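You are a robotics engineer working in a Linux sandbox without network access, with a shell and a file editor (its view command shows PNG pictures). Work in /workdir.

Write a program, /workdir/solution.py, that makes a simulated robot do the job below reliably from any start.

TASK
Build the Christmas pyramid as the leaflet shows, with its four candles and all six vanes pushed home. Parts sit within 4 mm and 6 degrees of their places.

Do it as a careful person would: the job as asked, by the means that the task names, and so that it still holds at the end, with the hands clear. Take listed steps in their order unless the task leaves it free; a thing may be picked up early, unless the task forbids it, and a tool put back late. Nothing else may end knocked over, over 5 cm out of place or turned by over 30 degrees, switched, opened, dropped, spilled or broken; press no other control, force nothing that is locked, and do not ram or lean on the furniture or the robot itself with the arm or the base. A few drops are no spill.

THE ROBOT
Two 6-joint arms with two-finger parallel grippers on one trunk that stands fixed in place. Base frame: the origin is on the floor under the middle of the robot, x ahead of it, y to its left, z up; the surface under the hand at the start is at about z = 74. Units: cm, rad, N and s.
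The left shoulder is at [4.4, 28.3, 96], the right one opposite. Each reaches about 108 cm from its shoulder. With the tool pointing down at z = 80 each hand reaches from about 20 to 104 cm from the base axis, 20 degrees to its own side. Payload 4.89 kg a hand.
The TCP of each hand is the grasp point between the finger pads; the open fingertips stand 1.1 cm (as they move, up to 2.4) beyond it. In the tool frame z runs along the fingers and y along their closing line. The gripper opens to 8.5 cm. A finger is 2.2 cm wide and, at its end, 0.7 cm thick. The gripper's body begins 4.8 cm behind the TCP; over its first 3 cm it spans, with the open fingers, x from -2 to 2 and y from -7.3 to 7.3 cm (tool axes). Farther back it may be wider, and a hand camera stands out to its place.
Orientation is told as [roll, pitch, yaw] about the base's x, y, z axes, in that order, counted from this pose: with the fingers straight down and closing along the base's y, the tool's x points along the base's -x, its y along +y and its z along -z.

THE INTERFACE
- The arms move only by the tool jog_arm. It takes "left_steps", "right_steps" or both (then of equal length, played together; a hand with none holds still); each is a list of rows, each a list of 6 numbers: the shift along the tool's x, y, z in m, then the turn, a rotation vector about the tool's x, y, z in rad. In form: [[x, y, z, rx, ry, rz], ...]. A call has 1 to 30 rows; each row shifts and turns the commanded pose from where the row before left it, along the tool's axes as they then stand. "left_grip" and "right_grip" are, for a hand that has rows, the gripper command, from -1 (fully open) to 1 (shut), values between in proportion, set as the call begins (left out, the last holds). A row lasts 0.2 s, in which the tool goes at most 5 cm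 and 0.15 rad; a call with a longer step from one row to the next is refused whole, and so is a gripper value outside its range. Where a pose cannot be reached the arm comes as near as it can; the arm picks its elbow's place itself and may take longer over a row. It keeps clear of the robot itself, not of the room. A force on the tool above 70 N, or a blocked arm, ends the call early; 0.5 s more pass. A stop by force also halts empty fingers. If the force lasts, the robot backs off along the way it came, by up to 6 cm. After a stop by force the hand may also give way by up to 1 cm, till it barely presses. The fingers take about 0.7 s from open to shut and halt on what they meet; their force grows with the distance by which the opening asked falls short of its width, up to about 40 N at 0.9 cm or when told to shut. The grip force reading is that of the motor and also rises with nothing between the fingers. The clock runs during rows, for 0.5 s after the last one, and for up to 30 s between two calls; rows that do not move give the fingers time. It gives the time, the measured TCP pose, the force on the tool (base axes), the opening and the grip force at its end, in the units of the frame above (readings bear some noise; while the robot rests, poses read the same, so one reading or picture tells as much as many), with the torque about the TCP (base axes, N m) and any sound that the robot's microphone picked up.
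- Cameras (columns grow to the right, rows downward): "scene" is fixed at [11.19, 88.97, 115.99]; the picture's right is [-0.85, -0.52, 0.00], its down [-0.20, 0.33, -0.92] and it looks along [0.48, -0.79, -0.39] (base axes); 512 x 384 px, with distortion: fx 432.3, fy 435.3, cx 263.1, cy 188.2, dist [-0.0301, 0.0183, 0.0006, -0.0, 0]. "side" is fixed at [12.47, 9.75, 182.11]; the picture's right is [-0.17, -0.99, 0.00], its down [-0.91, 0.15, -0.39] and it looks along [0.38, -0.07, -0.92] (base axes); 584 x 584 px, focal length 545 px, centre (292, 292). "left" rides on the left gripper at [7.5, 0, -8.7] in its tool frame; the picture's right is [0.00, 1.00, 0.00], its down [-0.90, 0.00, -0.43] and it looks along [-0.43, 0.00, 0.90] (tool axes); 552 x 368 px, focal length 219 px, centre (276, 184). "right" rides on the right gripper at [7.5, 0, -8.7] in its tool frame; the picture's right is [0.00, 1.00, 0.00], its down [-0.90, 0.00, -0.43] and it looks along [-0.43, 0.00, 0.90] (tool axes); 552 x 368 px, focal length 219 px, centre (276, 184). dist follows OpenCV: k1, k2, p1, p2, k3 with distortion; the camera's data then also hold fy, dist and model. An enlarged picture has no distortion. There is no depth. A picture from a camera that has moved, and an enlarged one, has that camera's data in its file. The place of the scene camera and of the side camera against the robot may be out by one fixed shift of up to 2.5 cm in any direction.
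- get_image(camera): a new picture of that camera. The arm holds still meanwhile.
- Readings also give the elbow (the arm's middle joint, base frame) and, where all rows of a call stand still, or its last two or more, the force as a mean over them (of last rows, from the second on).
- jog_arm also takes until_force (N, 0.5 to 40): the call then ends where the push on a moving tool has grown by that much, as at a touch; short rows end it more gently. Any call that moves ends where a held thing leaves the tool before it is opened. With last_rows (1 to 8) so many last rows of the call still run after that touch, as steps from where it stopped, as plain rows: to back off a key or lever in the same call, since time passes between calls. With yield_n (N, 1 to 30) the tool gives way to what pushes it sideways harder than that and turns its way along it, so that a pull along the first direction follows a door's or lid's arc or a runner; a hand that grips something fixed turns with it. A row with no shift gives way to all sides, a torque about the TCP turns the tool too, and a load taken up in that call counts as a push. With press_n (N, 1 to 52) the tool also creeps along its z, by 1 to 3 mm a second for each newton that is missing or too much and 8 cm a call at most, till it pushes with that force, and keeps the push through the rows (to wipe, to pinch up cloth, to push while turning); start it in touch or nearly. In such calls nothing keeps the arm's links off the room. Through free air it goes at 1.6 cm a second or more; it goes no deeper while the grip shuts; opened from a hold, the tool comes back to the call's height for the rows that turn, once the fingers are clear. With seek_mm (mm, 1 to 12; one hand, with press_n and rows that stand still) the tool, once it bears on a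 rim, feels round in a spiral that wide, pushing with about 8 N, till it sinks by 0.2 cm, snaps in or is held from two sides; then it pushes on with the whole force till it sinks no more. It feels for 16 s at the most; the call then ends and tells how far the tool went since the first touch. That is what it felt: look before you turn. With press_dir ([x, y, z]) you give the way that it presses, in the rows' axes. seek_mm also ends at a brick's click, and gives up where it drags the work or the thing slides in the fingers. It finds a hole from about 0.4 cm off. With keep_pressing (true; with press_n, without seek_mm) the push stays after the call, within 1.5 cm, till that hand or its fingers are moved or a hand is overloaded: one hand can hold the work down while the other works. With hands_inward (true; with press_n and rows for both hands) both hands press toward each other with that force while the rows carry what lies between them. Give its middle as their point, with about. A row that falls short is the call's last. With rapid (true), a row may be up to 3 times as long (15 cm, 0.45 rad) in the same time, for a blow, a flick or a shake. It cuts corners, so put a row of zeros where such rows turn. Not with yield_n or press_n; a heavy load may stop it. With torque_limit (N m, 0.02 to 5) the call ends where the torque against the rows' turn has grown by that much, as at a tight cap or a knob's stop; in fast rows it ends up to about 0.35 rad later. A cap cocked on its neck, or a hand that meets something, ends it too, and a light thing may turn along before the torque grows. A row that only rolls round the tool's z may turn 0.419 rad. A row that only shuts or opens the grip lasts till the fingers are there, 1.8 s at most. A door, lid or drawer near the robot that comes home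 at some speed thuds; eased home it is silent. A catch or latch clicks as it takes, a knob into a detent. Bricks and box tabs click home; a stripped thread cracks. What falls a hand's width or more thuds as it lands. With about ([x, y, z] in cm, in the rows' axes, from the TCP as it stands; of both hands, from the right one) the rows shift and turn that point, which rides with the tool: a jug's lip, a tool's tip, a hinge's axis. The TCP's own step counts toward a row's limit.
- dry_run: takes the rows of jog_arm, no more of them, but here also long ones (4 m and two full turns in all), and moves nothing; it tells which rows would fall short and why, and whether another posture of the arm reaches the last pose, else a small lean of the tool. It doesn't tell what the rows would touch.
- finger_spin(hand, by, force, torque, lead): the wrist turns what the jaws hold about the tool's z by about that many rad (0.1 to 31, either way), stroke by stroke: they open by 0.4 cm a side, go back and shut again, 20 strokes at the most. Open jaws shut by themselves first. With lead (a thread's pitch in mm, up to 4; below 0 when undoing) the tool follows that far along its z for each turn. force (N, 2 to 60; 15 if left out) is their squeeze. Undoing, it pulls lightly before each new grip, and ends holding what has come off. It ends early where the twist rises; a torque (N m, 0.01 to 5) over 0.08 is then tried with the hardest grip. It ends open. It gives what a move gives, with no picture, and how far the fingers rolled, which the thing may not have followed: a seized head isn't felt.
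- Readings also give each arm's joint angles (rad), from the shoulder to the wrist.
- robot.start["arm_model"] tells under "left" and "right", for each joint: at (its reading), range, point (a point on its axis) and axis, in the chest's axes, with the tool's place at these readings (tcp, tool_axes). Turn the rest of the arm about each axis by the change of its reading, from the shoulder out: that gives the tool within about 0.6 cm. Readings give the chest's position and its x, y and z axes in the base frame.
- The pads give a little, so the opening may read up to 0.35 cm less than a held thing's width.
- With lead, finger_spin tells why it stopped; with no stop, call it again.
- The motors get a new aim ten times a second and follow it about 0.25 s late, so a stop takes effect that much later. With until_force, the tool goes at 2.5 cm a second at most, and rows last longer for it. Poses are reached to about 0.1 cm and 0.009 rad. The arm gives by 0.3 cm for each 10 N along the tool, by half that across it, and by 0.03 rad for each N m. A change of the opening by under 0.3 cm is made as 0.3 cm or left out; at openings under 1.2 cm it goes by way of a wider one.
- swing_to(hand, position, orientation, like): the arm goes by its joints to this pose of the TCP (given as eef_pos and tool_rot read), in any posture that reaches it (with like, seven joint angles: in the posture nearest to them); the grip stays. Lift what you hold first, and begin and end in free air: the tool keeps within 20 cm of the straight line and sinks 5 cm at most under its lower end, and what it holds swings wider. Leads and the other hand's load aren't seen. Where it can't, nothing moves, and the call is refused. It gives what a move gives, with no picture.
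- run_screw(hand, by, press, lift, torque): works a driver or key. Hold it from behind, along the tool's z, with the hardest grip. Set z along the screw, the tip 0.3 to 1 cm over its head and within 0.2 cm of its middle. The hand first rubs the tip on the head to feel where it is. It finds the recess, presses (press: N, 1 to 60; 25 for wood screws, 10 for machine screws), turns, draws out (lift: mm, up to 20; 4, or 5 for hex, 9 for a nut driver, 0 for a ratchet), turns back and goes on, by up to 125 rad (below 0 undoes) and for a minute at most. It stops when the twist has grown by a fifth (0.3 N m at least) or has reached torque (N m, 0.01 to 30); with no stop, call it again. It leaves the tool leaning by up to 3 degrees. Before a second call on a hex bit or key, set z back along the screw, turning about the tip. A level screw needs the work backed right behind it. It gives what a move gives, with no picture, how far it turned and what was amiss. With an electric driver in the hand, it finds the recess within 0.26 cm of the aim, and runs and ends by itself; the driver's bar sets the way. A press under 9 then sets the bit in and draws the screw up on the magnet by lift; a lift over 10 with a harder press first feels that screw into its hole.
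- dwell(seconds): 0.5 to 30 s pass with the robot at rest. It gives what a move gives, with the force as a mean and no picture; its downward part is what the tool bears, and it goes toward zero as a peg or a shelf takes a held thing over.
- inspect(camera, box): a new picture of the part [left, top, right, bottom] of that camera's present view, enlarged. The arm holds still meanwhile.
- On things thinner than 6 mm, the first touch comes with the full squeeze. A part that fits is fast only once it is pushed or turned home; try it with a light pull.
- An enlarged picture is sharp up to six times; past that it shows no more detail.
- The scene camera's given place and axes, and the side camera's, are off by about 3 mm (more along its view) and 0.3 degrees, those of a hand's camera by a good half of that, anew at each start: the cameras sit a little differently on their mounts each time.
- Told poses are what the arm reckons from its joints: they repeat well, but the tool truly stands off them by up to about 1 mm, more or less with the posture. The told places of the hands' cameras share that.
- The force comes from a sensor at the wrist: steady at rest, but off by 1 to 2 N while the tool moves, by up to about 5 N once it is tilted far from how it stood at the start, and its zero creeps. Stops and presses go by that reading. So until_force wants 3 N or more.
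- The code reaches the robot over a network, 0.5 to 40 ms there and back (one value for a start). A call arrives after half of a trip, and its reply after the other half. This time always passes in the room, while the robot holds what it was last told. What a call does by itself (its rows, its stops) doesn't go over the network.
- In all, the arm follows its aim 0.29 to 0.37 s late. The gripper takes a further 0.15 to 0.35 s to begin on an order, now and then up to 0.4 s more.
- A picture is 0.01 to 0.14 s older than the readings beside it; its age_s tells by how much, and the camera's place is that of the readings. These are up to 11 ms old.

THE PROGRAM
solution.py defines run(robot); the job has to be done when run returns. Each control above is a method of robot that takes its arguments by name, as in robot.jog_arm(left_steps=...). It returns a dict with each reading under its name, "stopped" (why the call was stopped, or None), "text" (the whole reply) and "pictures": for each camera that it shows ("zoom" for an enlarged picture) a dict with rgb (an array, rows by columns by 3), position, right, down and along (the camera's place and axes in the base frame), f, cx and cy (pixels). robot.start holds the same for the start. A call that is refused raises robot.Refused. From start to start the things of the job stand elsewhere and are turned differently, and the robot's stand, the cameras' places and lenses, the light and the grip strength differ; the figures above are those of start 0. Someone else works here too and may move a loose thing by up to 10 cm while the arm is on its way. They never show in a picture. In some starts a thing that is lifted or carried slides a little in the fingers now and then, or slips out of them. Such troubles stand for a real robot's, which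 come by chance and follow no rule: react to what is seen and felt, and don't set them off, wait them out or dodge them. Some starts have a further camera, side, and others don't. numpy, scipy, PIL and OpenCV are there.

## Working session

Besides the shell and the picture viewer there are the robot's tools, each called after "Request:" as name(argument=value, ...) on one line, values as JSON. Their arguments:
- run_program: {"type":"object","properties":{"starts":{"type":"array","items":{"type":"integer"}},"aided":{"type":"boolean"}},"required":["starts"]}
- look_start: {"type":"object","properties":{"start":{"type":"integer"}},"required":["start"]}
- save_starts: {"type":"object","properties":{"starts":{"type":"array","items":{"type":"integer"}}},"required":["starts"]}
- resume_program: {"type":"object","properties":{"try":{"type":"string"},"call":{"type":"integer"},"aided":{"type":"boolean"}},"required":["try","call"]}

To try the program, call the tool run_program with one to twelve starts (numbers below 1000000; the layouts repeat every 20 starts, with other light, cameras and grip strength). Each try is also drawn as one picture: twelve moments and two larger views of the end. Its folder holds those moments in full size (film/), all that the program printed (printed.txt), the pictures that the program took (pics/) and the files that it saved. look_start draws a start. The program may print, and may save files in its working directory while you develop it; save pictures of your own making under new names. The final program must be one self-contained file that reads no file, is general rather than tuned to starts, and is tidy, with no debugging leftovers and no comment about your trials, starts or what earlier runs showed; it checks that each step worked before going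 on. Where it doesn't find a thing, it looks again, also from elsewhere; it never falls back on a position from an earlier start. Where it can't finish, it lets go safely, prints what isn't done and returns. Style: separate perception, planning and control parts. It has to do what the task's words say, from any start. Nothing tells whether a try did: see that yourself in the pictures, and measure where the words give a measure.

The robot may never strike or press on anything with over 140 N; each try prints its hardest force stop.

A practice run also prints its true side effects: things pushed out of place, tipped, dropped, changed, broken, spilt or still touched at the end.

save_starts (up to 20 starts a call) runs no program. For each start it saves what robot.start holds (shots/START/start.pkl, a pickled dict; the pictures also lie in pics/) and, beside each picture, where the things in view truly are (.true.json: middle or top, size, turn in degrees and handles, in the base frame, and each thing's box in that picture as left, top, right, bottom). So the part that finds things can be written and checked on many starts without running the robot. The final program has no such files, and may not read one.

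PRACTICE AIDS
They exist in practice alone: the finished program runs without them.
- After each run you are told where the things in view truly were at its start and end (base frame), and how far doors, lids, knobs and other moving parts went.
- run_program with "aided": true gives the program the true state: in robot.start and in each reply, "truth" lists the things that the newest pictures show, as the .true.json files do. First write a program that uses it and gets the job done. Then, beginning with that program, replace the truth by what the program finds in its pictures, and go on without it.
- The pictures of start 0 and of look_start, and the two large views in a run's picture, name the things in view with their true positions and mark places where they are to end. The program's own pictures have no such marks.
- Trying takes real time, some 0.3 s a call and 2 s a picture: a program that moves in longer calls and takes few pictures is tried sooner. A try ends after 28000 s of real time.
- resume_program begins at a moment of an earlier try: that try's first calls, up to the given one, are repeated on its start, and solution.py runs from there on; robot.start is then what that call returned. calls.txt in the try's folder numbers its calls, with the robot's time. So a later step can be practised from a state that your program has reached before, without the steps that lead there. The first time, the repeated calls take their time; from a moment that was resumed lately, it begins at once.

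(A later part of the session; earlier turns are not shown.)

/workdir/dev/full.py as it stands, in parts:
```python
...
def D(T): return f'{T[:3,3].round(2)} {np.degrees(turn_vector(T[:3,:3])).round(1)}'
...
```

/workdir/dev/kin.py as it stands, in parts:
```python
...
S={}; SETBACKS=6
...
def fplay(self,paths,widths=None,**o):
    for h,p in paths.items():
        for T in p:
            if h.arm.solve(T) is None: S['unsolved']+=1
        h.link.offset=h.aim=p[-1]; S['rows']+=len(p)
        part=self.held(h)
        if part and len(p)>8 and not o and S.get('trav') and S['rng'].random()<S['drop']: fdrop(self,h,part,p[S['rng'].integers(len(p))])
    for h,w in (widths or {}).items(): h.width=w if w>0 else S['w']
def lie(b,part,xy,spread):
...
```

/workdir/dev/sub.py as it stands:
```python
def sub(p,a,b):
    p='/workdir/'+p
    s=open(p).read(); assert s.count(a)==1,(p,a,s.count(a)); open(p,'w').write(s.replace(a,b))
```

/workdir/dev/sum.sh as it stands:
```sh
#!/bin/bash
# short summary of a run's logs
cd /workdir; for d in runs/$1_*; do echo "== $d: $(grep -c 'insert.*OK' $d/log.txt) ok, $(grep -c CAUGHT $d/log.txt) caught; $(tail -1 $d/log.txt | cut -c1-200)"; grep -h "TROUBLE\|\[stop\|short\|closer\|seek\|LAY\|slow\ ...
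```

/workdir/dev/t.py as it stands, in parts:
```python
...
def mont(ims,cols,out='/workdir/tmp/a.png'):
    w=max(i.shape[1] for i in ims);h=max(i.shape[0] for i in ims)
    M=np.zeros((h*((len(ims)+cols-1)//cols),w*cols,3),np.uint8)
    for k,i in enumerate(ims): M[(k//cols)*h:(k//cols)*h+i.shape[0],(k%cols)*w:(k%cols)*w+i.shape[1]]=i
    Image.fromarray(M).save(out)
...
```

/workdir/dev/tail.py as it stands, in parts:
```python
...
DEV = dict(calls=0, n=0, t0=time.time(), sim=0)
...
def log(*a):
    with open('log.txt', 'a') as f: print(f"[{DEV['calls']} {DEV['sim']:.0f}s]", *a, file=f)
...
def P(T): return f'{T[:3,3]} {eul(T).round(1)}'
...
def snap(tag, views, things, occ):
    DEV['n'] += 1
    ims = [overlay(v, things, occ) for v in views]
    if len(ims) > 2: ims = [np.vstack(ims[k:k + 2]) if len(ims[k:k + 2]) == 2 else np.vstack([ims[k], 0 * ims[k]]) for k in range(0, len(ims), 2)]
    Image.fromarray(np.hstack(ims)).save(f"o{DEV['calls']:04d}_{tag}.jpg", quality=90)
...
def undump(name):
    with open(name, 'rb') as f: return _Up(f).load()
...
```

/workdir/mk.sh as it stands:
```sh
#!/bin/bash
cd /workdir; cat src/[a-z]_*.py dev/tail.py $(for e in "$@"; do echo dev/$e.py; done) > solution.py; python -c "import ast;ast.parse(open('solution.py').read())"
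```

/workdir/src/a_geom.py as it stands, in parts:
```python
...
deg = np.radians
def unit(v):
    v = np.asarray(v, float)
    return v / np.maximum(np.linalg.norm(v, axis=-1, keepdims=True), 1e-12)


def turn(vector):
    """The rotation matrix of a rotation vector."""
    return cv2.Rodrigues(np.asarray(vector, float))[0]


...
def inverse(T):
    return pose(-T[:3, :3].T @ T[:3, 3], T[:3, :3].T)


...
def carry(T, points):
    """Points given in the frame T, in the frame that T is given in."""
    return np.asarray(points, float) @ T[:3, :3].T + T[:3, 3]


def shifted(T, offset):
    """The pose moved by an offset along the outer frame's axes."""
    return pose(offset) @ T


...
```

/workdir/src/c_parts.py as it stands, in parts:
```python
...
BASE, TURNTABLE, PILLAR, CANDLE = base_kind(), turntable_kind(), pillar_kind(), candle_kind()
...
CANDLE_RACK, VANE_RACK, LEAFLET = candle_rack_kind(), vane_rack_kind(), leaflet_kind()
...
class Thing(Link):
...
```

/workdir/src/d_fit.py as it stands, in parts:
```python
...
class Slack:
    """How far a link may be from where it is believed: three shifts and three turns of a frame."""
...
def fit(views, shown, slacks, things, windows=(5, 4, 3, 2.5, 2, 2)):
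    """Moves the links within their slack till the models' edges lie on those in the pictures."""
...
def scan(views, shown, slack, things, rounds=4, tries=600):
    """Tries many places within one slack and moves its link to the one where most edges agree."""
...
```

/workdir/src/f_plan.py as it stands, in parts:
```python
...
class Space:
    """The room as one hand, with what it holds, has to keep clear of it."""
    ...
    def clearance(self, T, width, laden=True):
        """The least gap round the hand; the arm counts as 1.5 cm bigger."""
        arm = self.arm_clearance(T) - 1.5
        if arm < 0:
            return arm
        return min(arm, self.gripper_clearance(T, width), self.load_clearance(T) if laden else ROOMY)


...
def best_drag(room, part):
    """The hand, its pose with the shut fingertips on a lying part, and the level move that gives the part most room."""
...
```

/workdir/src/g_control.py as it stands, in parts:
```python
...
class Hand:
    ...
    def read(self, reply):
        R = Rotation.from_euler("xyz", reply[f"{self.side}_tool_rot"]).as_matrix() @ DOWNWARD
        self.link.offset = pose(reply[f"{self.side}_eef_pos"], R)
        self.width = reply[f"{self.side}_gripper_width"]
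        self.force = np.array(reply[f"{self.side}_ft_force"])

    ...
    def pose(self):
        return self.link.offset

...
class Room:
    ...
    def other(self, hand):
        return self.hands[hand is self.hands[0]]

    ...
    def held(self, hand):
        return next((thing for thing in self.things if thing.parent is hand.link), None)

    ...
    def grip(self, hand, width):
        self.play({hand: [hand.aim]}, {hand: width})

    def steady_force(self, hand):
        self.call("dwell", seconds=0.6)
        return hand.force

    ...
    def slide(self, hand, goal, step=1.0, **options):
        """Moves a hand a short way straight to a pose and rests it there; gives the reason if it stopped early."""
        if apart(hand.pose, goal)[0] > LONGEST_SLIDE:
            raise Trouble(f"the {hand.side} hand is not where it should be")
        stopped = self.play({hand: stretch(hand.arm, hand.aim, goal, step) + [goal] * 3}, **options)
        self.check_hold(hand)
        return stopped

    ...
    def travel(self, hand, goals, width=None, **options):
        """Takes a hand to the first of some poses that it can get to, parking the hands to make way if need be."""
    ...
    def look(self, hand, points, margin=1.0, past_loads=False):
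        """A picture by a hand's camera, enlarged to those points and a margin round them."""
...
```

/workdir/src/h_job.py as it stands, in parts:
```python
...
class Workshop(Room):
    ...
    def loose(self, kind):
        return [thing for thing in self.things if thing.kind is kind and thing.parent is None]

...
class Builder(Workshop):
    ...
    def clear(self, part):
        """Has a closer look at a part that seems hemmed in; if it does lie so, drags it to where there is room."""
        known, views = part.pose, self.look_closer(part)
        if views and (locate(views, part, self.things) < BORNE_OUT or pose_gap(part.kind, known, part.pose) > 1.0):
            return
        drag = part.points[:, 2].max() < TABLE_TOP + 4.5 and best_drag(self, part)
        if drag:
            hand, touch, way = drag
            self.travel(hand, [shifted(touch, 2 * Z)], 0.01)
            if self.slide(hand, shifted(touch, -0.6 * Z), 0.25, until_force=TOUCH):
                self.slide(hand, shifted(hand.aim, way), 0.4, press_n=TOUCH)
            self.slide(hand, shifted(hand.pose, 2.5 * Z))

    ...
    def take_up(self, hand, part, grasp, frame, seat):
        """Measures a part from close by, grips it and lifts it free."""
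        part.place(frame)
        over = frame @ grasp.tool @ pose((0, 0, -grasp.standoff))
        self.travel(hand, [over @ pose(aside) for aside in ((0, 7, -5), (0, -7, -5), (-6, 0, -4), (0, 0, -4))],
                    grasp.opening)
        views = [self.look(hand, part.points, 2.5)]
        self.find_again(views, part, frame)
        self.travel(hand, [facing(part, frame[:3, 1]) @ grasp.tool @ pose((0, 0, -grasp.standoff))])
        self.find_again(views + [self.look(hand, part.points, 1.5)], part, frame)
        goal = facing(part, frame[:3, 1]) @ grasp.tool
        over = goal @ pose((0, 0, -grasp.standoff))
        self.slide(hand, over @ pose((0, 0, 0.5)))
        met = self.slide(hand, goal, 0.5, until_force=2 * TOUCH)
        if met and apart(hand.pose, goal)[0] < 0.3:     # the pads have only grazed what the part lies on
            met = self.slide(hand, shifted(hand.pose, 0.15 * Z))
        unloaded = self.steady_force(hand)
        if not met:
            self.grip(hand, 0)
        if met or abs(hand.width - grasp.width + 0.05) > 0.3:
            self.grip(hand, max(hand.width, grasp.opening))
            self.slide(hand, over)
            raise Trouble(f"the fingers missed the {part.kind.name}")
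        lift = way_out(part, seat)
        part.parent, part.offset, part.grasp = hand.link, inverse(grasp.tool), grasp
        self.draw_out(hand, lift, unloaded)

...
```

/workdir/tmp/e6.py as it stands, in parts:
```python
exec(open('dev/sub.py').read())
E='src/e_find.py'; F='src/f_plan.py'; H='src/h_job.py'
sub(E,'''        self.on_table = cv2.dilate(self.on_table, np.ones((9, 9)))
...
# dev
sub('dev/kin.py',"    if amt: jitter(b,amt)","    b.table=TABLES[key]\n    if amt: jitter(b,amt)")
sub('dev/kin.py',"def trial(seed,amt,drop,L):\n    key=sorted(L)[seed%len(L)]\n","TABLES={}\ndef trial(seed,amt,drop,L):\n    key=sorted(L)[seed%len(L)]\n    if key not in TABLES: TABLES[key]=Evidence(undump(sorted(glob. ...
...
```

```bash
cd /workdir; cat tmp/kin/309.log | cut -c1-250 | tail -3; cat > tmp/x.py <<'E'
exec(open('/workdir/dev/t.py').read())
b=undump('tmp/kin/309.pkl')
for t in b.things:
    if t.parent is None or t.kind is PILLAR: print(t.kind.name,P(t.pose))
p=[t for t in b.loose(PILLAR) if t.pose[2,2]<.5][0]
h,T,way=best_drag(b,p); print(h.side,P(T),way)
s=Space(b,h); g=shifted(T,2*Z)
for w in (0,2,8.5): print(w,s.clearance(g,w))
print(h.opening)
E
python tmp/x.py
```

```text
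TROUBLE the right hand finds no free way ('right', '[ 44. -56. 120.] [180.   0. 180.]', '->', '[ 53.753 -14.413  80.317] [180. -25. -45.]')
TROUBLE the right hand finds no free way ('right', '[ 44. -56. 120.] [180.   0. 180.]', '->', '[ 53.753 -14.413  80.317] [180. -25. -45.]')
TROUBLE the right hand finds no free way ('right', '[ 44. -56. 120.] [180.   0. 180.]', '->', '[ 53.753 -14.413  80.317] [180. -25. -45.]')
base [54.93  -1.442 74.   ] [  0.    0.  -81.4]
candle rack [53.095 26.802 74.043] [-0.   0.   0.2]
vane rack [ 60.379 -29.128  74.083] [ 0.  -0.   1.8]
leaflet [74.191 -0.835 74.09 ] [ 0.   0.  -5.2]
vane [ 53.303 -31.772  76.898] [ -0.5 -17.  -88.2]
vane [ 60.4   -31.515  77.053] [ -0.8 -16.1 -87.9]
vane [ 53.035 -27.006  77.209] [ -0.8 -15.7  92.1]
vane [ 60.143 -26.789  77.248] [ -0.2 -15.4  91.4]
vane [ 67.381 -26.42   77.16 ] [ -1.9 -17.8  93.9]
vane [ 67.278 -31.12   77.446] [  0.4 -16.2 -87.8]
beam [50.72  45.224 74.279] [ -1.5  -0.1 175.2]
candle [46.361 29.562 74.379] [-0.3  0.4 -0.6]
candle [46.331 35.815 74.743] [ 0.2  0.3 -1.4]
candle [46.331 23.327 74.427] [-0.4  0.9 -0.2]
candle [46.356 17.098 74.623] [-0.2  0.4  3.5]
pillar [53.804  5.973 75.82 ] [  0.    0.  -81.4]
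pillar [ 61.186 -15.947  75.07 ] [ -6.8 -90.    0. ]
hub [ 37.916 -43.958  74.347] [ -1.7  -5.6 175.2]
right [ 53.753 -14.413  78.317] [180. -25. -45.] [-4.243 -4.243  0.   ]
0 1.3199288257314359
2 0.781796241967876
8.5 -0.18342705581722507
8.5
```

```bash
cd /workdir; python - <<'E'
exec(open('dev/sub.py').read())
sub('src/h_job.py',"""            self.travel(hand, [shifted(touch, 2 * Z)], 0.01)
""","""            self.grip(hand, 0)
            self.travel(hand, [shifted(touch, 2 * Z)])
""")
sub('dev/kin.py',"h.width=w if w>0 else S['w']","h.width=w if w>0 else 0 if S.get('dragged') else S['w']")
E
python dev/kin.py 309 0 0.1; ./mk.sh full
```

```text
309 L 1 OK drops 4 rows 3226 unsolved 0 cpu 45 {'there is no pillar that a hand can get at': 1, 'there is no vane that a hand can get at': 1}
```

Request:
run_program(starts=[8,11,12,13,14,15])

```text
start 8: the program ran to its end; ended at 1483 s after 825 calls; force stops 0; side effects: none; picture: runs/028_start8/film.png
truly, at the start (base frame, cm): pyramid base middle [38.1, -6.2, 75.7], turned -89.0 degrees; pyramid turntable middle [60.7, 39.9, 82.1], turned 158.0 degrees; turned pillar middle [55.0, 19.3, 81.3], turned 170.0 degrees; turned pillar middle [53.8, 12.9, 81.3], turned 170.0 degrees; thin candle middle [44.3, 33.4, 78.3], turned 170.0 degrees; thin candle middle [43.2, 27.3, 78.3], turned 170.0 degrees; thin candle middle [42.1, 21.2, 78.3], turned 170.0 degrees; thin candle middle [41.0, 15.1, 78.3], turned 170.0 degrees; cross beam middle [28.6, 22.2, 74.6], turned -108.0 degrees; rotor hub middle [29.9, -27.8, 77.5], turned -99.0 degrees; rotor vane middle [39.3, -28.8, 78.0], turned 67.0 degrees; rotor vane middle [45.9, -31.6, 78.0], turned 67.0 degrees; rotor vane middle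 [52.6, -34.3, 78.0], turned 67.0 degrees; rotor vane middle [34.7, -39.9, 78.0], turned -113.0 degrees; rotor vane middle [41.3, -42.6, 78.0], turned -113.0 degrees; rotor vane middle [48.0, -45.4, 78.0], turned -113.0 degrees
truly, at the end (base frame, cm): pyramid base middle [38.1, -6.3, 75.7], turned -89.0 degrees; pyramid turntable middle [38.1, -6.3, 84.2], turned 97.0 degrees; turned pillar middle [38.2, -13.8, 82.5], turned 119.0 degrees; turned pillar middle [38.0, 1.2, 82.5], turned 175.0 degrees; thin candle middle [45.0, -12.1, 79.5], turned -21.0 degrees; thin candle middle [31.4, -12.4, 79.5], turned 139.0 degrees; thin candle middle [44.8, -0.2, 79.5], turned 139.0 degrees; thin candle middle [31.2, -0.4, 79.5], turned -156.0 degrees; cross beam middle [38.1, -6.3, 88.1], turned 91.0 degrees; rotor hub middle [38.1, -6.3, 92.9], turned -82.0 degrees; rotor vane middle [32.9, -10.3, 93.7], turned -142.0 degrees; rotor vane middle [39.1, -12.8, 93.7], turned -81.0 degrees; rotor vane middle [32.0, -3.7, 93.7], turned 156.0 degrees; rotor vane middle [37.3, 0.3, 93.7], turned 97.0 degrees; rotor vane middle [44.2, -8.8, 93.7], turned -23.0 degrees; rotor vane middle [43.3, -2.2, 93.6], turned 38.0 degrees
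Setback: the vane doesn't come free.
Setback: the vane doesn't come free.
Setback: the vane doesn't come free.
Setback: the vane doesn't come free.
Setback: the vane doesn't come free.
Setback: the vane doesn't come free.
Setback: the vane doesn't come free.
The pyramid is built.

start 11: the program ran to its end; ended at 1257 s after 693 calls; force stops 0; side effects: none; picture: runs/028_start11/film.png
truly, at the start (base frame, cm): pyramid base middle [42.3, -3.6, 75.7], turned -86.0 degrees; pyramid turntable middle [63.6, 29.6, 82.4], turned 6.0 degrees; turned pillar middle [47.9, 24.6, 81.3], turned 180.0 degrees; turned pillar middle [47.8, 18.1, 81.3], turned 180.0 degrees; thin candle middle [34.9, 36.7, 78.3], turned 180.0 degrees; thin candle middle [34.9, 30.5, 78.3], turned 180.0 degrees; thin candle middle [34.9, 24.3, 78.3], turned 180.0 degrees; thin candle middle [34.8, 18.1, 78.3], turned 180.0 degrees; cross beam middle [26.8, 14.2, 74.6], turned -89.0 degrees; rotor hub middle [58.1, -29.0, 76.7], turned -102.0 degrees; rotor vane middle [33.7, -28.1, 78.0], turned 74.0 degrees; rotor vane middle [40.7, -30.1, 78.0], turned 74.0 degrees; rotor vane middle [47.6, -32.1, 78.0], turned 74.0 degrees; rotor vane middle [30.4, -39.6, 78.0], turned -106.0 degrees; rotor vane middle [37.3, -41.6, 78.0], turned -106.0 degrees; rotor vane middle [44.2, -43.6, 78.0], turned -106.0 degrees
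truly, at the end (base frame, cm): pyramid base middle [42.4, -3.6, 75.7], turned -86.0 degrees; pyramid turntable middle [42.4, -3.6, 84.2], turned -31.0 degrees; turned pillar middle [41.9, 3.9, 82.5], turned 132.0 degrees; turned pillar middle [42.8, -11.1, 82.5], turned 174.0 degrees; thin candle middle [35.3, 2.0, 79.5], turned 149.0 degrees; thin candle middle [48.8, 2.8, 79.5], turned 147.0 degrees; thin candle middle [36.0, -10.0, 79.5], turned -142.0 degrees; thin candle middle [49.5, -9.2, 79.5], turned 8.0 degrees; cross beam middle [42.4, -3.6, 88.1], turned -87.0 degrees; rotor hub middle [42.4, -3.6, 92.9], turned -63.0 degrees; rotor vane middle [45.9, 2.0, 93.7], turned 58.0 degrees; rotor vane middle [49.0, -4.0, 93.7], turned -4.0 degrees; rotor vane middle [39.3, 2.2, 93.7], turned 119.0 degrees; rotor vane middle [38.8, -9.1, 93.7], turned -123.0 degrees; rotor vane middle [45.3, -9.5, 93.7], turned -64.0 degrees; rotor vane middle [35.8, -3.3, 93.6], turned 178.0 degrees
Setback: the vane doesn't come free.
Setback: the vane doesn't come free.
Setback: the vane doesn't come free.
The pyramid is built.

start 12: the program ran to its end; ended at 264 s after 160 calls; force stops 0; side effects: none; picture: runs/028_start12/film.png
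truly, at the start (base frame, cm): pyramid base middle [64.2, 4.2, 75.7], turned -165.0 degrees; pyramid turntable middle [83.2, 44.1, 82.1], turned -160.0 degrees; turned pillar middle [72.0, 33.2, 81.3], turned 171.0 degrees; turned pillar middle [71.0, 26.8, 81.3], turned 171.0 degrees; thin candle middle [60.9, 47.1, 78.3], turned 171.0 degrees; thin candle middle [60.0, 40.9, 78.3], turned 171.0 degrees; thin candle middle [59.1, 34.8, 78.3], turned 171.0 degrees; thin candle middle [58.1, 28.7, 78.3], turned 171.0 degrees; cross beam middle [55.7, 57.5, 74.6], turned 173.0 degrees; rotor hub middle [83.1, -32.8, 76.7], turned -164.0 degrees; rotor vane middle [59.1, -17.8, 78.0], turned 90.0 degrees; rotor vane middle [66.3, -17.8, 78.0], turned 90.0 degrees; rotor vane middle [73.5, -17.8, 78.0], turned 90.0 degrees; rotor vane middle [59.0, -29.8, 78.0], turned -90.0 degrees; rotor vane middle [66.2, -29.8, 78.0], turned -90.0 degrees; rotor vane middle [73.4, -29.8, 78.0], turned -90.0 degrees
truly, at the end (base frame, cm): pyramid base middle [64.2, 4.2, 75.7], turned -165.0 degrees; pyramid turntable middle [83.2, 44.1, 82.1], turned -160.0 degrees; turned pillar middle [72.0, 33.2, 81.3], turned 171.0 degrees; turned pillar middle [71.0, 26.8, 81.3], turned 171.0 degrees; thin candle middle [60.9, 47.1, 78.3], turned 171.0 degrees; thin candle middle [60.0, 40.9, 78.3], turned 171.0 degrees; thin candle middle [59.1, 34.8, 78.3], turned 171.0 degrees; thin candle middle [58.1, 28.7, 78.3], turned 171.0 degrees; cross beam middle [55.7, 57.5, 74.6], turned 173.0 degrees; rotor hub middle [83.1, -32.8, 76.7], turned -164.0 degrees; rotor vane middle [59.1, -17.8, 78.0], turned 90.0 degrees; rotor vane middle [66.3, -17.8, 78.0], turned 90.0 degrees; rotor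 vane middle [73.5, -17.8, 78.0], turned 90.0 degrees; rotor vane middle [59.0, -29.8, 78.0], turned -90.0 degrees; rotor vane middle [66.2, -29.8, 78.0], turned -90.0 degrees; rotor vane middle [73.4, -29.8, 78.0], turned -90.0 degrees
Setback: the left hand finds no free way.
Setback: the left hand finds no free way.
Setback: the left hand finds no free way.
Setback: the left hand finds no free way.
Setback: the left hand finds no free way.
Setback: the left hand finds no free way.
Setback: the left hand finds no free way.
Setback: the left hand finds no free way.
Not done: still to go in: turntable, pillar, pillar, candle, candle, candle, candle, beam, hub, vane, vane, vane, vane, vane, vane.

start 13: the program ran to its end; ended at 1027 s after 582 calls; force stops 0; side effects: none; picture: runs/028_start13/film.png
truly, at the start (base frame, cm): pyramid base middle [68.9, 6.5, 75.7], turned -174.0 degrees; pyramid turntable middle [71.7, 43.3, 83.0], turned 176.0 degrees; turned pillar middle [73.4, 32.7, 81.3], turned 176.0 degrees; turned pillar middle [73.0, 26.2, 81.3], turned 176.0 degrees; thin candle middle [61.3, 45.5, 78.3], turned 176.0 degrees; thin candle middle [60.9, 39.3, 78.3], turned 176.0 degrees; thin candle middle [60.4, 33.2, 78.3], turned 176.0 degrees; thin candle middle [60.0, 27.0, 78.3], turned 176.0 degrees; cross beam middle [51.6, 32.3, 74.6], turned -82.0 degrees; rotor hub middle [51.3, -30.6, 76.7], turned -96.0 degrees; rotor vane middle [59.5, -14.0, 78.0], turned 90.0 degrees; rotor vane middle [66.7, -14.0, 78.0], turned 90.0 degrees; rotor vane middle [73.9, -14.0, 78.0], turned 90.0 degrees; rotor vane middle [59.5, -26.0, 78.0], turned -90.0 degrees; rotor vane middle [66.7, -26.0, 78.0], turned -90.0 degrees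; rotor vane middle [73.9, -26.0, 78.0], turned -90.0 degrees
truly, at the end (base frame, cm): pyramid base middle [68.9, 6.5, 75.7], turned -174.0 degrees; pyramid turntable middle [68.9, 6.5, 84.2], turned 142.0 degrees; turned pillar middle [76.4, 7.2, 82.5], turned 152.0 degrees; turned pillar middle [61.5, 5.7, 82.5], turned -162.0 degrees; thin candle middle [74.2, 13.8, 79.5], turned 68.0 degrees; thin candle middle [75.6, 0.3, 79.5], turned -120.0 degrees; thin candle middle [62.3, 12.6, 79.5], turned 60.0 degrees; thin candle middle [63.6, -0.9, 79.5], turned 133.0 degrees; cross beam middle [68.9, 6.5, 88.1], turned 6.0 degrees; rotor hub middle [68.9, 6.5, 92.9], turned -70.0 degrees; rotor vane middle [75.4, 5.4, 93.7], turned -8.0 degrees; rotor vane middle [62.4, 7.7, 93.7], turned 168.0 degrees; rotor vane middle [66.6, 12.6, 93.7], turned 111.0 degrees; rotor vane middle [73.0, 11.6, 93.7], turned 52.0 degrees; rotor vane middle [64.7, 1.4, 93.7], turned -131.0 degrees; rotor vane middle [71.3, 0.3, 93.7], turned -69.0 degrees
The pyramid is built.

start 14: the program ran to its end; ended at 1073 s after 622 calls; force stops 0; side effects: none; picture: runs/028_start14/film.png
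truly, at the start (base frame, cm): pyramid base middle [40.4, 2.1, 75.7], turned -89.0 degrees; pyramid turntable middle [51.8, 45.4, 82.3], turned 73.0 degrees; turned pillar middle [51.8, 26.4, 81.3], turned 173.0 degrees; turned pillar middle [50.9, 19.9, 81.3], turned 173.0 degrees; thin candle middle [40.4, 39.9, 78.3], turned 173.0 degrees; thin candle middle [39.6, 33.8, 78.3], turned 173.0 degrees; thin candle middle [38.8, 27.6, 78.3], turned 173.0 degrees; thin candle middle [38.0, 21.5, 78.3], turned 173.0 degrees; cross beam middle [25.2, 26.6, 74.6], turned -83.0 degrees; rotor hub middle [33.1, -24.5, 77.5], turned -177.0 degrees; rotor vane middle [40.0, -18.1, 78.0], turned 93.0 degrees; rotor vane middle [47.2, -17.7, 78.0], turned 93.0 degrees; rotor vane middle [54.4, -17.3, 78.0], turned 93.0 degrees; rotor vane middle [40.7, -30.0, 78.0], turned -87.0 degrees; rotor vane middle [47.9, -29.6, 78.0], turned -87.0 degrees; rotor vane middle [55.0, -29.2, 78.0], turned -87.0 degrees
truly, at the end (base frame, cm): pyramid base middle [40.4, 2.1, 75.7], turned -89.0 degrees; pyramid turntable middle [40.4, 2.0, 84.2], turned 6.0 degrees; turned pillar middle [40.3, 9.6, 82.5], turned 117.0 degrees; turned pillar middle [40.6, -5.4, 82.5], turned 171.0 degrees; thin candle middle [33.5, 8.0, 79.5], turned 152.0 degrees; thin candle middle [47.1, 8.2, 79.5], turned 104.0 degrees; thin candle middle [33.7, -4.1, 79.5], turned 144.0 degrees; thin candle middle [47.3, -3.8, 79.5], turned 7.0 degrees; cross beam middle [40.4, 2.1, 88.1], turned -89.0 degrees; rotor hub middle [40.4, 2.1, 92.9], turned -143.0 degrees; rotor vane middle [39.6, 8.6, 93.6], turned 97.0 degrees; rotor vane middle [34.4, 4.7, 93.7], turned 157.0 degrees; rotor vane middle [45.7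, 6.1, 93.6], turned 37.0 degrees; rotor vane middle [41.4, -4.4, 93.8], turned -81.0 degrees; rotor vane middle [46.5, -0.5, 93.7], turned -23.0 degrees; rotor vane middle [35.2, -1.9, 93.8], turned -143.0 degrees
The pyramid is built.

start 15: the program ran to its end; ended at 1042 s after 596 calls; force stops 0; side effects: none; picture: runs/028_start15/film.png
truly, at the start (base frame, cm): pyramid base middle [42.7, -0.5, 75.7], turned -89.0 degrees; pyramid turntable middle [61.3, 38.0, 82.2], turned 27.0 degrees; turned pillar middle [55.3, 26.9, 81.3], turned -177.0 degrees; turned pillar middle [55.7, 20.4, 81.3], turned -177.0 degrees; thin candle middle [41.7, 38.2, 78.3], turned -177.0 degrees; thin candle middle [42.1, 32.0, 78.3], turned -177.0 degrees; thin candle middle [42.4, 25.8, 78.3], turned -177.0 degrees; thin candle middle [42.7, 19.6, 78.3], turned -177.0 degrees; cross beam middle [26.9, 39.4, 74.6], turned 82.0 degrees; rotor hub middle [24.5, -18.1, 76.7], turned -158.0 degrees; rotor vane middle [32.1, -22.3, 78.0], turned 87.0 degrees; rotor vane middle [39.2, -22.7, 78.0], turned 87.0 degrees; rotor vane middle [46.4, -23.1, 78.0], turned 87.0 degrees; rotor vane middle [31.4, -34.2, 78.0], turned -93.0 degrees; rotor vane middle [38.5, -34.6, 78.0], turned -93.0 degrees; rotor vane middle [45.7, -35.1, 78.0], turned -93.0 degrees
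truly, at the end (base frame, cm): pyramid base middle [42.7, -0.5, 75.7], turned -89.0 degrees; pyramid turntable middle [42.7, -0.5, 84.2], turned -7.0 degrees; turned pillar middle [42.6, 7.0, 82.5], turned 128.0 degrees; turned pillar middle [42.8, -8.0, 82.5], turned -64.0 degrees; thin candle middle [35.8, 5.4, 79.5], turned 154.0 degrees; thin candle middle [49.5, 5.5, 79.5], turned 133.0 degrees; thin candle middle [36.0, -6.6, 79.5], turned -136.0 degrees; thin candle middle [49.6, -6.4, 79.5], turned 33.0 degrees; cross beam middle [42.7, -0.5, 88.1], turned 91.0 degrees; rotor hub middle [42.7, -0.5, 92.9], turned -148.0 degrees; rotor vane middle [48.3, 3.0, 93.8], turned 33.0 degrees; rotor vane middle [36.9, 2.6, 93.6], turned 152.0 degrees; rotor vane middle [42.4, 6.1, 93.7], turned 93.0 degrees; rotor vane middle [37.1, -4.0, 93.6], turned -148.0 degrees; rotor vane middle [42.8, -7.1, 93.7], turned -90.0 degrees; rotor vane middle [48.5, -3.7, 93.8], turned -30.0 degrees
The pyramid is built.
```

```bash
cd /workdir; dev/sum.sh 028 220 16; grep -h "drawn\|CHOOSE.*vane\|TROUBLE" runs/028_start8/log.txt | cut -c1-200
```

```text
== runs/028_start11: 15 ok, 1 caught; [693 1257s] END cpu 122.09 real 1480.58
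[180 338s]   [seek] [ 0.07  0.13 -1.14] ["left joints allow a turn about the tool's z of: [3.84, -2.094]", 'the left tool went since the first touch: [0.06, 0.15, -0.01]'] None
[218 398s]   [short] left [0.039 0.056 0.54 ] [ 0.3  0.2 -0. ] time: 398.5 | left_eef_pos: [48.68, 3.05, 86.01] | left_tool_rot: [-0.01, -0.008, -0.719] | left_ft_force: [0.5, -0.1, -0.3] | left_mean force: [0.35, -0.01,
[253 456s]   [short] left [ 0.017 -0.003  0.547] [0. 0. 0.] time: 455.7 | left_eef_pos: [34.88, 2.08, 86.5] | left_tool_rot: [-0.007, -0.032, -0.199] | left_ft_force: [0.3, -0.1, -0.6] | left_mean force: [0.33, -0.01, -0
[387 699s] TROUBLE the vane doesn't come free 
[418 758s] TROUBLE the vane doesn't come free 
[585 1059s] TROUBLE the vane doesn't come free 
== runs/028_start12: 0 ok, 0 caught; [160 264s] END cpu 66.95 real 311.43
[25 41s]   closer vane [ 73.3 -17.8  78. ] 1
[30 58s] TROUBLE the left hand finds no free way ('left', '[ 44.08  55.99 119.95] [-179.8    0.1 -179.9]', '->', '[87.616 42.554 97.571] [ 171.4  -14.4 -169.1]')
[48 85s] TROUBLE the left hand finds no free way ('left', '[ 43.99  55.96 119.99] [-179.9   -0.1  179.9]', '->', '[87.407 42.445 97.649] [ 171.4  -14.4 -168.4]')
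[66 113s] TROUBLE the left hand finds no free way ('left', '[ 44.02  55.89 120.  ] [179.8  -0.1 179.9]', '->', '[87.725 42.591 97.382] [ 171.4  -14.5 -169.4]')
[84 141s] TROUBLE the left hand finds no free way ('left', '[ 43.98  55.97 119.99] [-180.    -0.1 -179.9]', '->', '[87.712 42.687 97.472] [ 171.4  -14.4 -167.6]')
[99 161s]   closer vane [ 73.3 -17.8  77.9] 1
[104 176s] TROUBLE the left hand finds no free way ('left', '[ 43.97  55.99 119.96] [179.9   0.2 179.9]', '->', '[87.581 42.549 97.541] [ 171.4  -14.4 -167.9]')
[122 204s] TROUBLE the left hand finds no free way ('left', '[ 44.01  56.03 119.97] [-179.9   -0.1 -179.8]', '->', '[87.514 42.482 97.51 ] [ 171.5  -14.3 -168.4]')
[140 232s] TROUBLE the left hand finds no free way ('left', '[ 43.98  55.97 120.01] [-179.9    0.1  179.9]', '->', '[87.791 42.603 97.391] [ 171.3  -14.6 -168.3]')
[158 259s] TROUBLE the left hand finds no free way ('left', '[ 44.    55.99 119.97] [-179.9   -0.1 -180. ]', '->', '[87.566 42.523 97.514] [ 171.5  -14.3 -168.9]')
== runs/028_start13: 15 ok, 0 caught; [582 1027s] END cpu 85.96 real 1209.49
[77 134s]   [stop] stopped in row 5 (left hand): it sank and bears again, or is held from two sides; the commanded pose is now the measured one
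[77 134s]   [seek] [-0.05  0.02 -1.34] ["left joints allow a turn about the tool's z of: [2.967, -2.967]", 'the left tool went since the first touch: [-0.06, 0.03, -1.35]', 'stopped in row 5 (left hand): it sank and bear
[216 372s]   [short] left [-0.057  0.017  0.653] [-0.5  0.1  0. ] time: 371.6 | left_eef_pos: [75.66, 0.34, 86.79] | left_tool_rot: [0.018, 0.005, 1.681] | left_ft_force: [-0.3, -0.4, -0.7] | left_mean force: [-0.11, -0.
[252 432s]   [short] left [-0.023 -0.022  0.51 ] [0. 0. 0.] time: 432.2 | left_eef_pos: [74.13, 13.49, 86.85] | left_tool_rot: [0.01, 0.018, -1.468] | left_ft_force: [0.5, -0.4, -0.8] | left_mean force: [0.52, -0.19, -0.
== runs/028_start14: 15 ok, 3 caught; [622 1073s] END cpu 94.29 real 1268.62
[99 171s]   [slow route] 2.2 None
== runs/028_start15: 15 ok, 0 caught; [596 1042s] END cpu 91.65 real 1230.05
== runs/028_start8: 15 ok, 1 caught; [825 1483s] END cpu 171.97 real 1718.12
[107 189s]   [stop] stopped in row 5 (left hand): it sank and bears again, or is held from two sides; the commanded pose is now the measured one
[107 189s]   [seek] [-0.1   0.04 -1.35] ["left joints allow a turn about the tool's z of: [2.793, -3.142]", 'the left tool went since the first touch: [-0.09, 0.06, -1.37]', 'stopped in row 5 (left hand): it sank and bea
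[384 668s] TROUBLE the vane doesn't come free 
[415 723s] TROUBLE the vane doesn't come free 
[588 1027s] TROUBLE the vane doesn't come free 
[665 1170s] TROUBLE the vane doesn't come free 
[696 1233s] TROUBLE the vane doesn't come free 
[727 1295s] TROUBLE the vane doesn't come free 
[758 1359s] TROUBLE the vane doesn't come free 
[324 558s] CHOOSE (0, True) 3.0 vane right [ 45.9 -31.5  77.8] grasp [1.35 0.   2.4 ] [180.   0.  -0.] cpu 0.52
[338 587s]   drawn [-2.5, 0.1, 0.8]
[365 631s] CHOOSE (0, True) 3.0 vane right [ 34.6 -39.8  78. ] grasp [1.35 0.   2.4 ] [180.   0.  -0.] cpu 0.41
[384 668s] TROUBLE the vane doesn't come free 
[396 679s] CHOOSE (0, True) 3.0 vane right [ 34.6 -39.7  78.1] grasp [1.35 0.   2.  ] [180.   0.  -0.] cpu 0.44
[415 723s] TROUBLE the vane doesn't come free 
[427 733s] CHOOSE (0, True) 3.0 vane right [ 34.7 -39.8  78.2] grasp [1.35 0.   2.  ] [180.   0.  -0.] cpu 0.42
[441 767s]   drawn [1.2, 0.8, 1.2]
[480 832s] CHOOSE (0, True) 3.0 vane right [ 41.3 -41.9  77.9] grasp [1.35 0.   2.4 ] [180.   0.  -0.] cpu 0.37
[500 876s]   drawn [2.7, 2.7, -3.3, 0.2, 0.6]
[527 915s] CHOOSE (0, True) 3.0 vane right [ 52.8 -34.   78. ] grasp [1.35 0.   2.4 ] [180.   0.  -0.] cpu 0.23
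[542 948s]   drawn [-1.0, 0.8, 1.0]
[569 989s] CHOOSE (0, True) 3.0 vane right [ 47.9 -44.9  78. ] grasp [1.35 0.   2.4 ] [180.   0. 180.] cpu 0.22
[588 1027s] TROUBLE the vane doesn't come free 
[600 1041s] CHOOSE (0, True) 3.0 vane right [ 47.9 -45.   78.1] grasp [1.35 0.   2.  ] [180.   0. 180.] cpu 0.23
[614 1079s]   drawn [-2.6, 0.4, 0.7]
[646 1130s] CHOOSE (0, True) 3.0 vane right [ 39.6 -27.9  78. ] grasp [1.35 0.   2.4 ] [180.   0.  -0.] cpu 0.12
[665 1170s] TROUBLE the vane doesn't come free 
[677 1184s] CHOOSE (0, True) 3.0 vane right [ 39.6 -28.1  78.1] grasp [1.35 0.   2.  ] [180.   0.  -0.] cpu 0.1
[696 1233s] TROUBLE the vane doesn't come free 
[708 1244s] CHOOSE (0, True) 3.0 vane right [ 39.6 -28.1  78.1] grasp [1.35 0.   2.  ] [180.   0.  -0.] cpu 0.09
[727 1295s] TROUBLE the vane doesn't come free 
[739 1307s] CHOOSE (0, True) 3.0 vane right [ 39.7 -28.2  78.2] grasp [1.35 0.   2.  ] [180.   0.  -0.] cpu 0.09
[758 1359s] TROUBLE the vane doesn't come free 
[770 1370s] CHOOSE (0, True) 3.0 vane right [ 39.7 -28.1  78.2] grasp [1.35 0.   2.  ] [180.   0.  -0.] cpu 0.09
[784 1410s]   drawn [0.6, 0.7, 1.0]
```

```bash
cd /workdir; ls runs/028_start8 | sed 's/[0-9]\{3,4\}/N/' | sort | uniq -c | sort -rn | head -20; sed -n 365,386p runs/028_start8/calls.txt | cut -c1-260; grep -A12 "^\[365 " runs/028_start8/log.txt | cut -c1-220; grep -h "fit vane 2" runs/028_start8/log.txt | cut -c1-120
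```

```text
     31 sN.pkl
     22 ck_N.pkl
     14 oN_fit_vane.jpg
     13 oN_meas_vane.jpg
      9 oN_survey.jpg
      9 kN.pkl
      8 oN_meas_candle.jpg
      4 oN_meas_pillar.jpg
      4 oN_fit_pillar.jpg
      4 oN_fit_candle.jpg
      4 fN.pkl
      2 oN_meas_turntable.jpg
      2 oN_meas_hub.jpg
      2 oN_meas_beam.jpg
      1 solution.py
      1 printed.txt
      1 pics
      1 oN_fit_turntable.jpg
      1 oN_fit_hub.jpg
      1 oN_fit_beam.jpg
365 631.0 s inspect
366 635.4 s jog_arm
367 635.4 s inspect
368 637.1 s jog_arm
369 637.1 s inspect
370 638.8 s jog_arm
371 641.0 s jog_arm
372 642.2 s dwell
373 643.6 s jog_arm
374 647.0 s jog_arm
375 648.1 s dwell
376 650.5 s jog_arm
377 653.9 s jog_arm
378 655.0 s dwell
379 657.5 s jog_arm
380 660.9 s jog_arm
381 662.0 s dwell
382 664.4 s jog_arm
383 665.6 s jog_arm
384 667.6 s jog_arm
385 671.1 s jog_arm
386 671.1 s inspect
[365 631s]   meas vane sup 0.92 0.9 seat [-0.07 -0.04 -0.04] [-0.3  1.4 -0.7] part [ 0.04 -0.02 -0.05] [-0.1  1.4 -0.6] SEATED
[365 631s] CHOOSE (0, True) 3.0 vane right [ 34.6 -39.8  78. ] grasp [1.35 0.   2.4 ] [180.   0.  -0.] cpu 0.41
[367 635s]   fit vane 1 0.95 [-0.07  0.12 -0.08] [ 0.3 -1.4 -0.4]
[369 637s]   fit vane 2 0.93 [ 0.   -0.02  0.04] [0.1 0.9 0.4]
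[384 668s] TROUBLE the vane doesn't come free 
[396 679s] stock 8 complete base:[38.  -6.2 75.7]/0.63 candle rack:[49.3 23.4 75. ]/0.9 vane rack:[ 39.5 -35.   75.8]/0.83 leaflet:[ 69.4 -14.4  87.2]/0.71 vane:[ 41.2 -42.3  77.9]/0.8 vane:[ 39.3 -28.4  77.9]/0.95 vane:
[396 679s] CHOOSE (0, True) 3.0 vane right [ 34.6 -39.7  78.1] grasp [1.35 0.   2.  ] [180.   0.  -0.] cpu 0.44
[398 690s]   fit vane 1 0.94 [ 0.02  0.2  -0.05] [ 1.  -0.5 -0.4]
[400 692s]   fit vane 2 0.89 [-0.01 -0.02  0.02] [-0.2  0.4  0.3]
[415 723s] TROUBLE the vane doesn't come free 
[427 733s] stock 8 complete base:[38.1 -6.2 75.7]/0.52 candle rack:[49.4 23.4 75. ]/0.79 vane rack:[ 39.7 -34.6  75.8]/0.82 leaflet:[ 69.5 -14.4  87.2]/0.58 vane:[ 41.3 -41.9  77.9]/0.82 vane:[ 39.7 -28.   77.9]/0.96 van
[427 733s] CHOOSE (0, True) 3.0 vane right [ 34.7 -39.8  78.2] grasp [1.35 0.   2.  ] [180.   0.  -0.] cpu 0.42
[429 745s]   fit vane 1 0.97 [-0.02  0.17 -0.11] [ 0.9 -0.8 -0.6]
[431 746s]   fit vane 2 0.91 [-0.   -0.02  0.05] [-0.1  0.8  0.4]
[328 567s]   fit vane 2 0.87 [-0.01 -0.03  0.08] [0.3 0.7 0.3]
[369 637s]   fit vane 2 0.93 [ 0.   -0.02  0.04] [0.1 0.9 0.4]
[400 692s]   fit vane 2 0.89 [-0.01 -0.02  0.02] [-0.2  0.4  0.3]
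[431 746s]   fit vane 2 0.91 [-0.   -0.02  0.05] [-0.1  0.8  0.4]
[484 842s]   fit vane 2 0.81 [-0.01 -0.06  0.1 ] [0.7 0.6 0.3]
[532 928s]   fit vane 2 0.93 [-0.   -0.02  0.05] [-0.3  0.9  0.4]
[573 996s]   fit vane 2 0.89 [-0.04  0.05  0.13] [ 0.1  0.3 -0. ]
[604 1059s]   fit vane 2 0.87 [-0.02  0.03  0.07] [ 0.2  0.2 -0.1]
[650 1140s]   fit vane 2 0.89 [ 0.02 -0.01  0.01] [0.5 0.4 0.2]
[681 1202s]   fit vane 2 0.9 [ 0.   -0.01  0.02] [0.3 0.4 0.2]
[712 1263s]   fit vane 2 0.84 [-0.02 -0.03  0.07] [0.2 0.5 0.2]
[743 1326s]   fit vane 2 0.92 [ 0.   -0.    0.01] [-0.9  0.6  0.3]
[774 1389s]   fit vane 2 0.88 [ 0.02 -0.03  0.06] [0.5 0.3 0.1]
```

```bash
cd /workdir; ls dev; cat > dev/exp.py <<'E'
RESUME='/workdir/runs/028_start8/ck_0365.pkl'
def xdraw(b, hand, way, unloaded):
    part=b.held(hand); rack=b.loose(VANE_RACK)[0]
    log('way',way,'unl',unloaded,'now',b.steady_force(hand), 'pitch', np.degrees(np.arcsin(unit(way)[2])))
    helper=b.other(hand); spots=carry(part.pose,[(-1,0,0),(0,0,0),(1,0,0),(0,0,-2)])
    def shot(tag):
        v=b.look(hand,np.vstack([rack.points,part.points]),1); 
        t=Thing(VANE_RACK,rack.pose); s=Slack(t,(.4,.4,.4),(.05,.05,.03),pose(t.middle)); oc=[x for x in b.things if x is not rack]
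        scan([v],[t],s,oc); fit([v],[t],[s],oc); log('   rack',tag,D(inverse(rack.pose)@t.pose)); snap('x'+tag,[v],[t],oc)
    shot('a')
    start=hand.aim; h=unit(way*(1,1,0)); side=np.cross(Z,h)
    pull = turn(deg(4.2) * np.cross(Z, unit(way))) @ way
    for k in range(0,12):
        b.slide(hand,shifted(start,unit(pull)*.2*k),.15)
        f=b.steady_force(hand)-unloaded; d=(hand.pose-start)[:3,3]
        log(k,'d',np.array([d@h,d@side,d[2]]).round(2),'f',np.array([f@h,f@side,f[2]]).round(1),'tq',DEV['last']['right_wrist_torque'])
        if k in (3,7,11): shot(str(k))
    raise KeyError
Builder.draw_out=xdraw
E
./mk.sh full exp
```

```text
chk.py
colours.py
drops.py
e1.py
e2.py
e3.py
e4.py
ex1.py
ex2.py
ex3.py
ex4.py
ex5.py
exlib.py
full.py
kin.py
m_all.py
m_all2.py
m_base.py
m_parts.py
m_r.py
m_r2.py
mont.py
put.py
shapefit.py
sub.py
sum.sh
t.py
t_search.py
t_stock.py
tail.py
v1.py
v2.py
v3.py
v4.py
v5.py
why.py
```

Request:
resume_program(try="028_start8", call=365)

```text
start 8: the program ran to its end; ended at 702 s after 49 calls; force stops 0; side effects: py vane3 is still touched; picture: runs/029_start8/film.png
truly, at the start (base frame, cm): pyramid base middle [38.1, -6.2, 75.7], turned -89.0 degrees; pyramid turntable middle [60.7, 39.9, 82.1], turned 158.0 degrees; turned pillar middle [55.0, 19.3, 81.3], turned 170.0 degrees; turned pillar middle [53.8, 12.9, 81.3], turned 170.0 degrees; thin candle middle [44.3, 33.4, 78.3], turned 170.0 degrees; thin candle middle [43.2, 27.3, 78.3], turned 170.0 degrees; thin candle middle [42.1, 21.2, 78.3], turned 170.0 degrees; thin candle middle [41.0, 15.1, 78.3], turned 170.0 degrees; cross beam middle [28.6, 22.2, 74.6], turned -108.0 degrees; rotor hub middle [29.9, -27.8, 77.5], turned -99.0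 degrees; rotor vane middle [39.3, -28.8, 78.0], turned 67.0 degrees; rotor vane middle [45.9, -31.6, 78.0], turned 67.0 degrees; rotor vane middle [52.6, -34.3, 78.0], turned 67.0 degrees; rotor vane middle [34.7, -39.9, 78.0], turned -113.0 degrees; rotor vane middle [41.3, -42.6, 78.0], turned -113.0 degrees; rotor vane middle [48.0, -45.4, 78.0], turned -113.0 degrees
truly, at the end (base frame, cm): pyramid base middle [38.1, -6.3, 75.7], turned -89.0 degrees; pyramid turntable middle [38.1, -6.3, 84.2], turned 97.0 degrees; turned pillar middle [38.2, -13.8, 82.5], turned 119.0 degrees; turned pillar middle [38.0, 1.2, 82.5], turned 176.0 degrees; thin candle middle [45.0, -12.1, 79.5], turned -21.0 degrees; thin candle middle [31.4, -12.4, 79.5], turned 139.0 degrees; thin candle middle [44.8, -0.2, 79.5], turned 139.0 degrees; thin candle middle [31.2, -0.4, 79.5], turned -156.0 degrees; cross beam middle [38.1, -6.3, 88.1], turned 91.0 degrees; rotor hub middle [38.1, -6.3, 92.9], turned -86.0 degrees; rotor vane middle [38.1, -30.0, 78.4], turned 72.0 degrees; rotor vane middle [38.5, -12.9, 93.5], turned -87.0 degrees; rotor vane middle [51.8, -34.3, 78.1], turned 72.0 degrees; rotor vane middle [34.0, -41.7, 78.5], turned -112.0 degrees; rotor vane middle [41.3, -43.6, 78.2], turned -107.0 degrees; rotor vane middle [48.2, -45.7, 78.1], turned -107.0 degrees
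EXC KeyError()
```

```bash
cd /workdir; cat runs/029_start8/log.txt | cut -c1-200; ls runs/029_start8/*.jpg; python - <<'E'
exec(open('dev/t.py').read())
mont([np.array(Image.open(f)) for f in sorted(glob.glob('runs/029_start8/o*_x*.jpg'))],2)
E
```

```text
[377 644s] stock 8 complete base:[38.1 -6.2 75.7]/0.61 candle rack:[49.4 23.4 75. ]/0.89 vane rack:[ 39.5 -35.3  75.8]/0.83 leaflet:[ 69.5 -14.4  87.2]/0.69 vane:[ 41.4 -42.5  77.9]/0.86 vane:[ 39.2 -
[377 644s] CHOOSE (0, True) 3.0 vane right [ 34.7 -39.7  78. ] grasp [1.35 0.   2.4 ] [180.   0.  -0.] cpu 0.56
[379 656s]   fit vane 1 0.94 [ 0.    0.17 -0.12] [ 1.3 -1.4 -0.7]
[381 658s]   fit vane 2 0.89 [-0.   -0.03  0.04] [-0.1  0.4  0.3]
[386 666s] way [-1.189 -2.937  0.922] unl [-0.8 -1.6 -0.5] now [-0.7 -1.8 -0.3] pitch 16.223017226831004
[387 666s]    rack a [ 0.23 -0.1   0.58] [ 1.5 -1.9 -0.7]
[389 668s] 0 d [ 0.01 -0.01 -0.02] f [ 0.3 -0.1  0.4] tq [0.19, -0.14, 0.03]
[391 671s] 1 d [0.23 0.01 0.03] f [-0.9 -3.8  8.1] tq [0.28, 0.0, 0.06]
[393 675s] 2 d [0.37 0.01 0.05] f [ 0.2 -0.5 -0.4] tq [0.1, -0.16, 0.04]
[395 678s] 3 d [ 0.62 -0.04  0.12] f [-0.3 -0.4 -1.6] tq [-0.03, -0.08, 0.04]
[396 678s]    rack 3 [ 0.05 -0.19  0.04] [-0.3 -0.3  0.6]
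[398 681s] 4 d [0.76 0.01 0.16] f [-0.2  0.  -1.8] tq [-0.01, -0.04, 0.02]
[400 684s] 5 d [0.98 0.02 0.24] f [-0.1  0.3 -4.4] tq [0.03, -0.06, 0.02]
[402 687s] 6 d [1.16 0.01 0.19] f [-0.2  0.1 -4.3] tq [0.01, -0.09, 0.03]
[404 690s] 7 d [1.42 0.01 0.29] f [-0.4  0.2 -4.3] tq [-0.01, -0.04, 0.02]
[405 690s]    rack 7 [-0.02 -0.61  0.12] [-0.3  0.1  2.8]
[407 693s] 8 d [ 1.54 -0.01  0.34] f [ 0.   0.  -4.2] tq [0.03, -0.05, 0.03]
[409 696s] 9 d [1.78 0.02 0.42] f [-0.4  0.2 -4. ] tq [0.0, -0.08, 0.02]
[411 699s] 10 d [ 1.91 -0.02  0.39] f [-0.4  0.6 -4.4] tq [0.02, -0.06, 0.02]
[413 702s] 11 d [ 2.13 -0.04  0.44] f [-0.5  0.4 -4.2] tq [-0.01, -0.04, 0.01]
[414 702s]    rack 11 [-0.16 -0.75  0.18] [0.8 0.7 2.6]
[414 702s] EXC KeyError() [('run', 2265), ('run', 2102), ('build', 2084), ('_dfill', 2253), ('fill', 2064), ('pick', 1882), ('take_up', 1939), ('xdraw', 2283)]
runs/029_start8/o0377_survey.jpg
runs/029_start8/o0381_fit_vane.jpg
runs/029_start8/o0387_xa.jpg
runs/029_start8/o0396_x3.jpg
runs/029_start8/o0405_x7.jpg
runs/029_start8/o0414_x11.jpg
```

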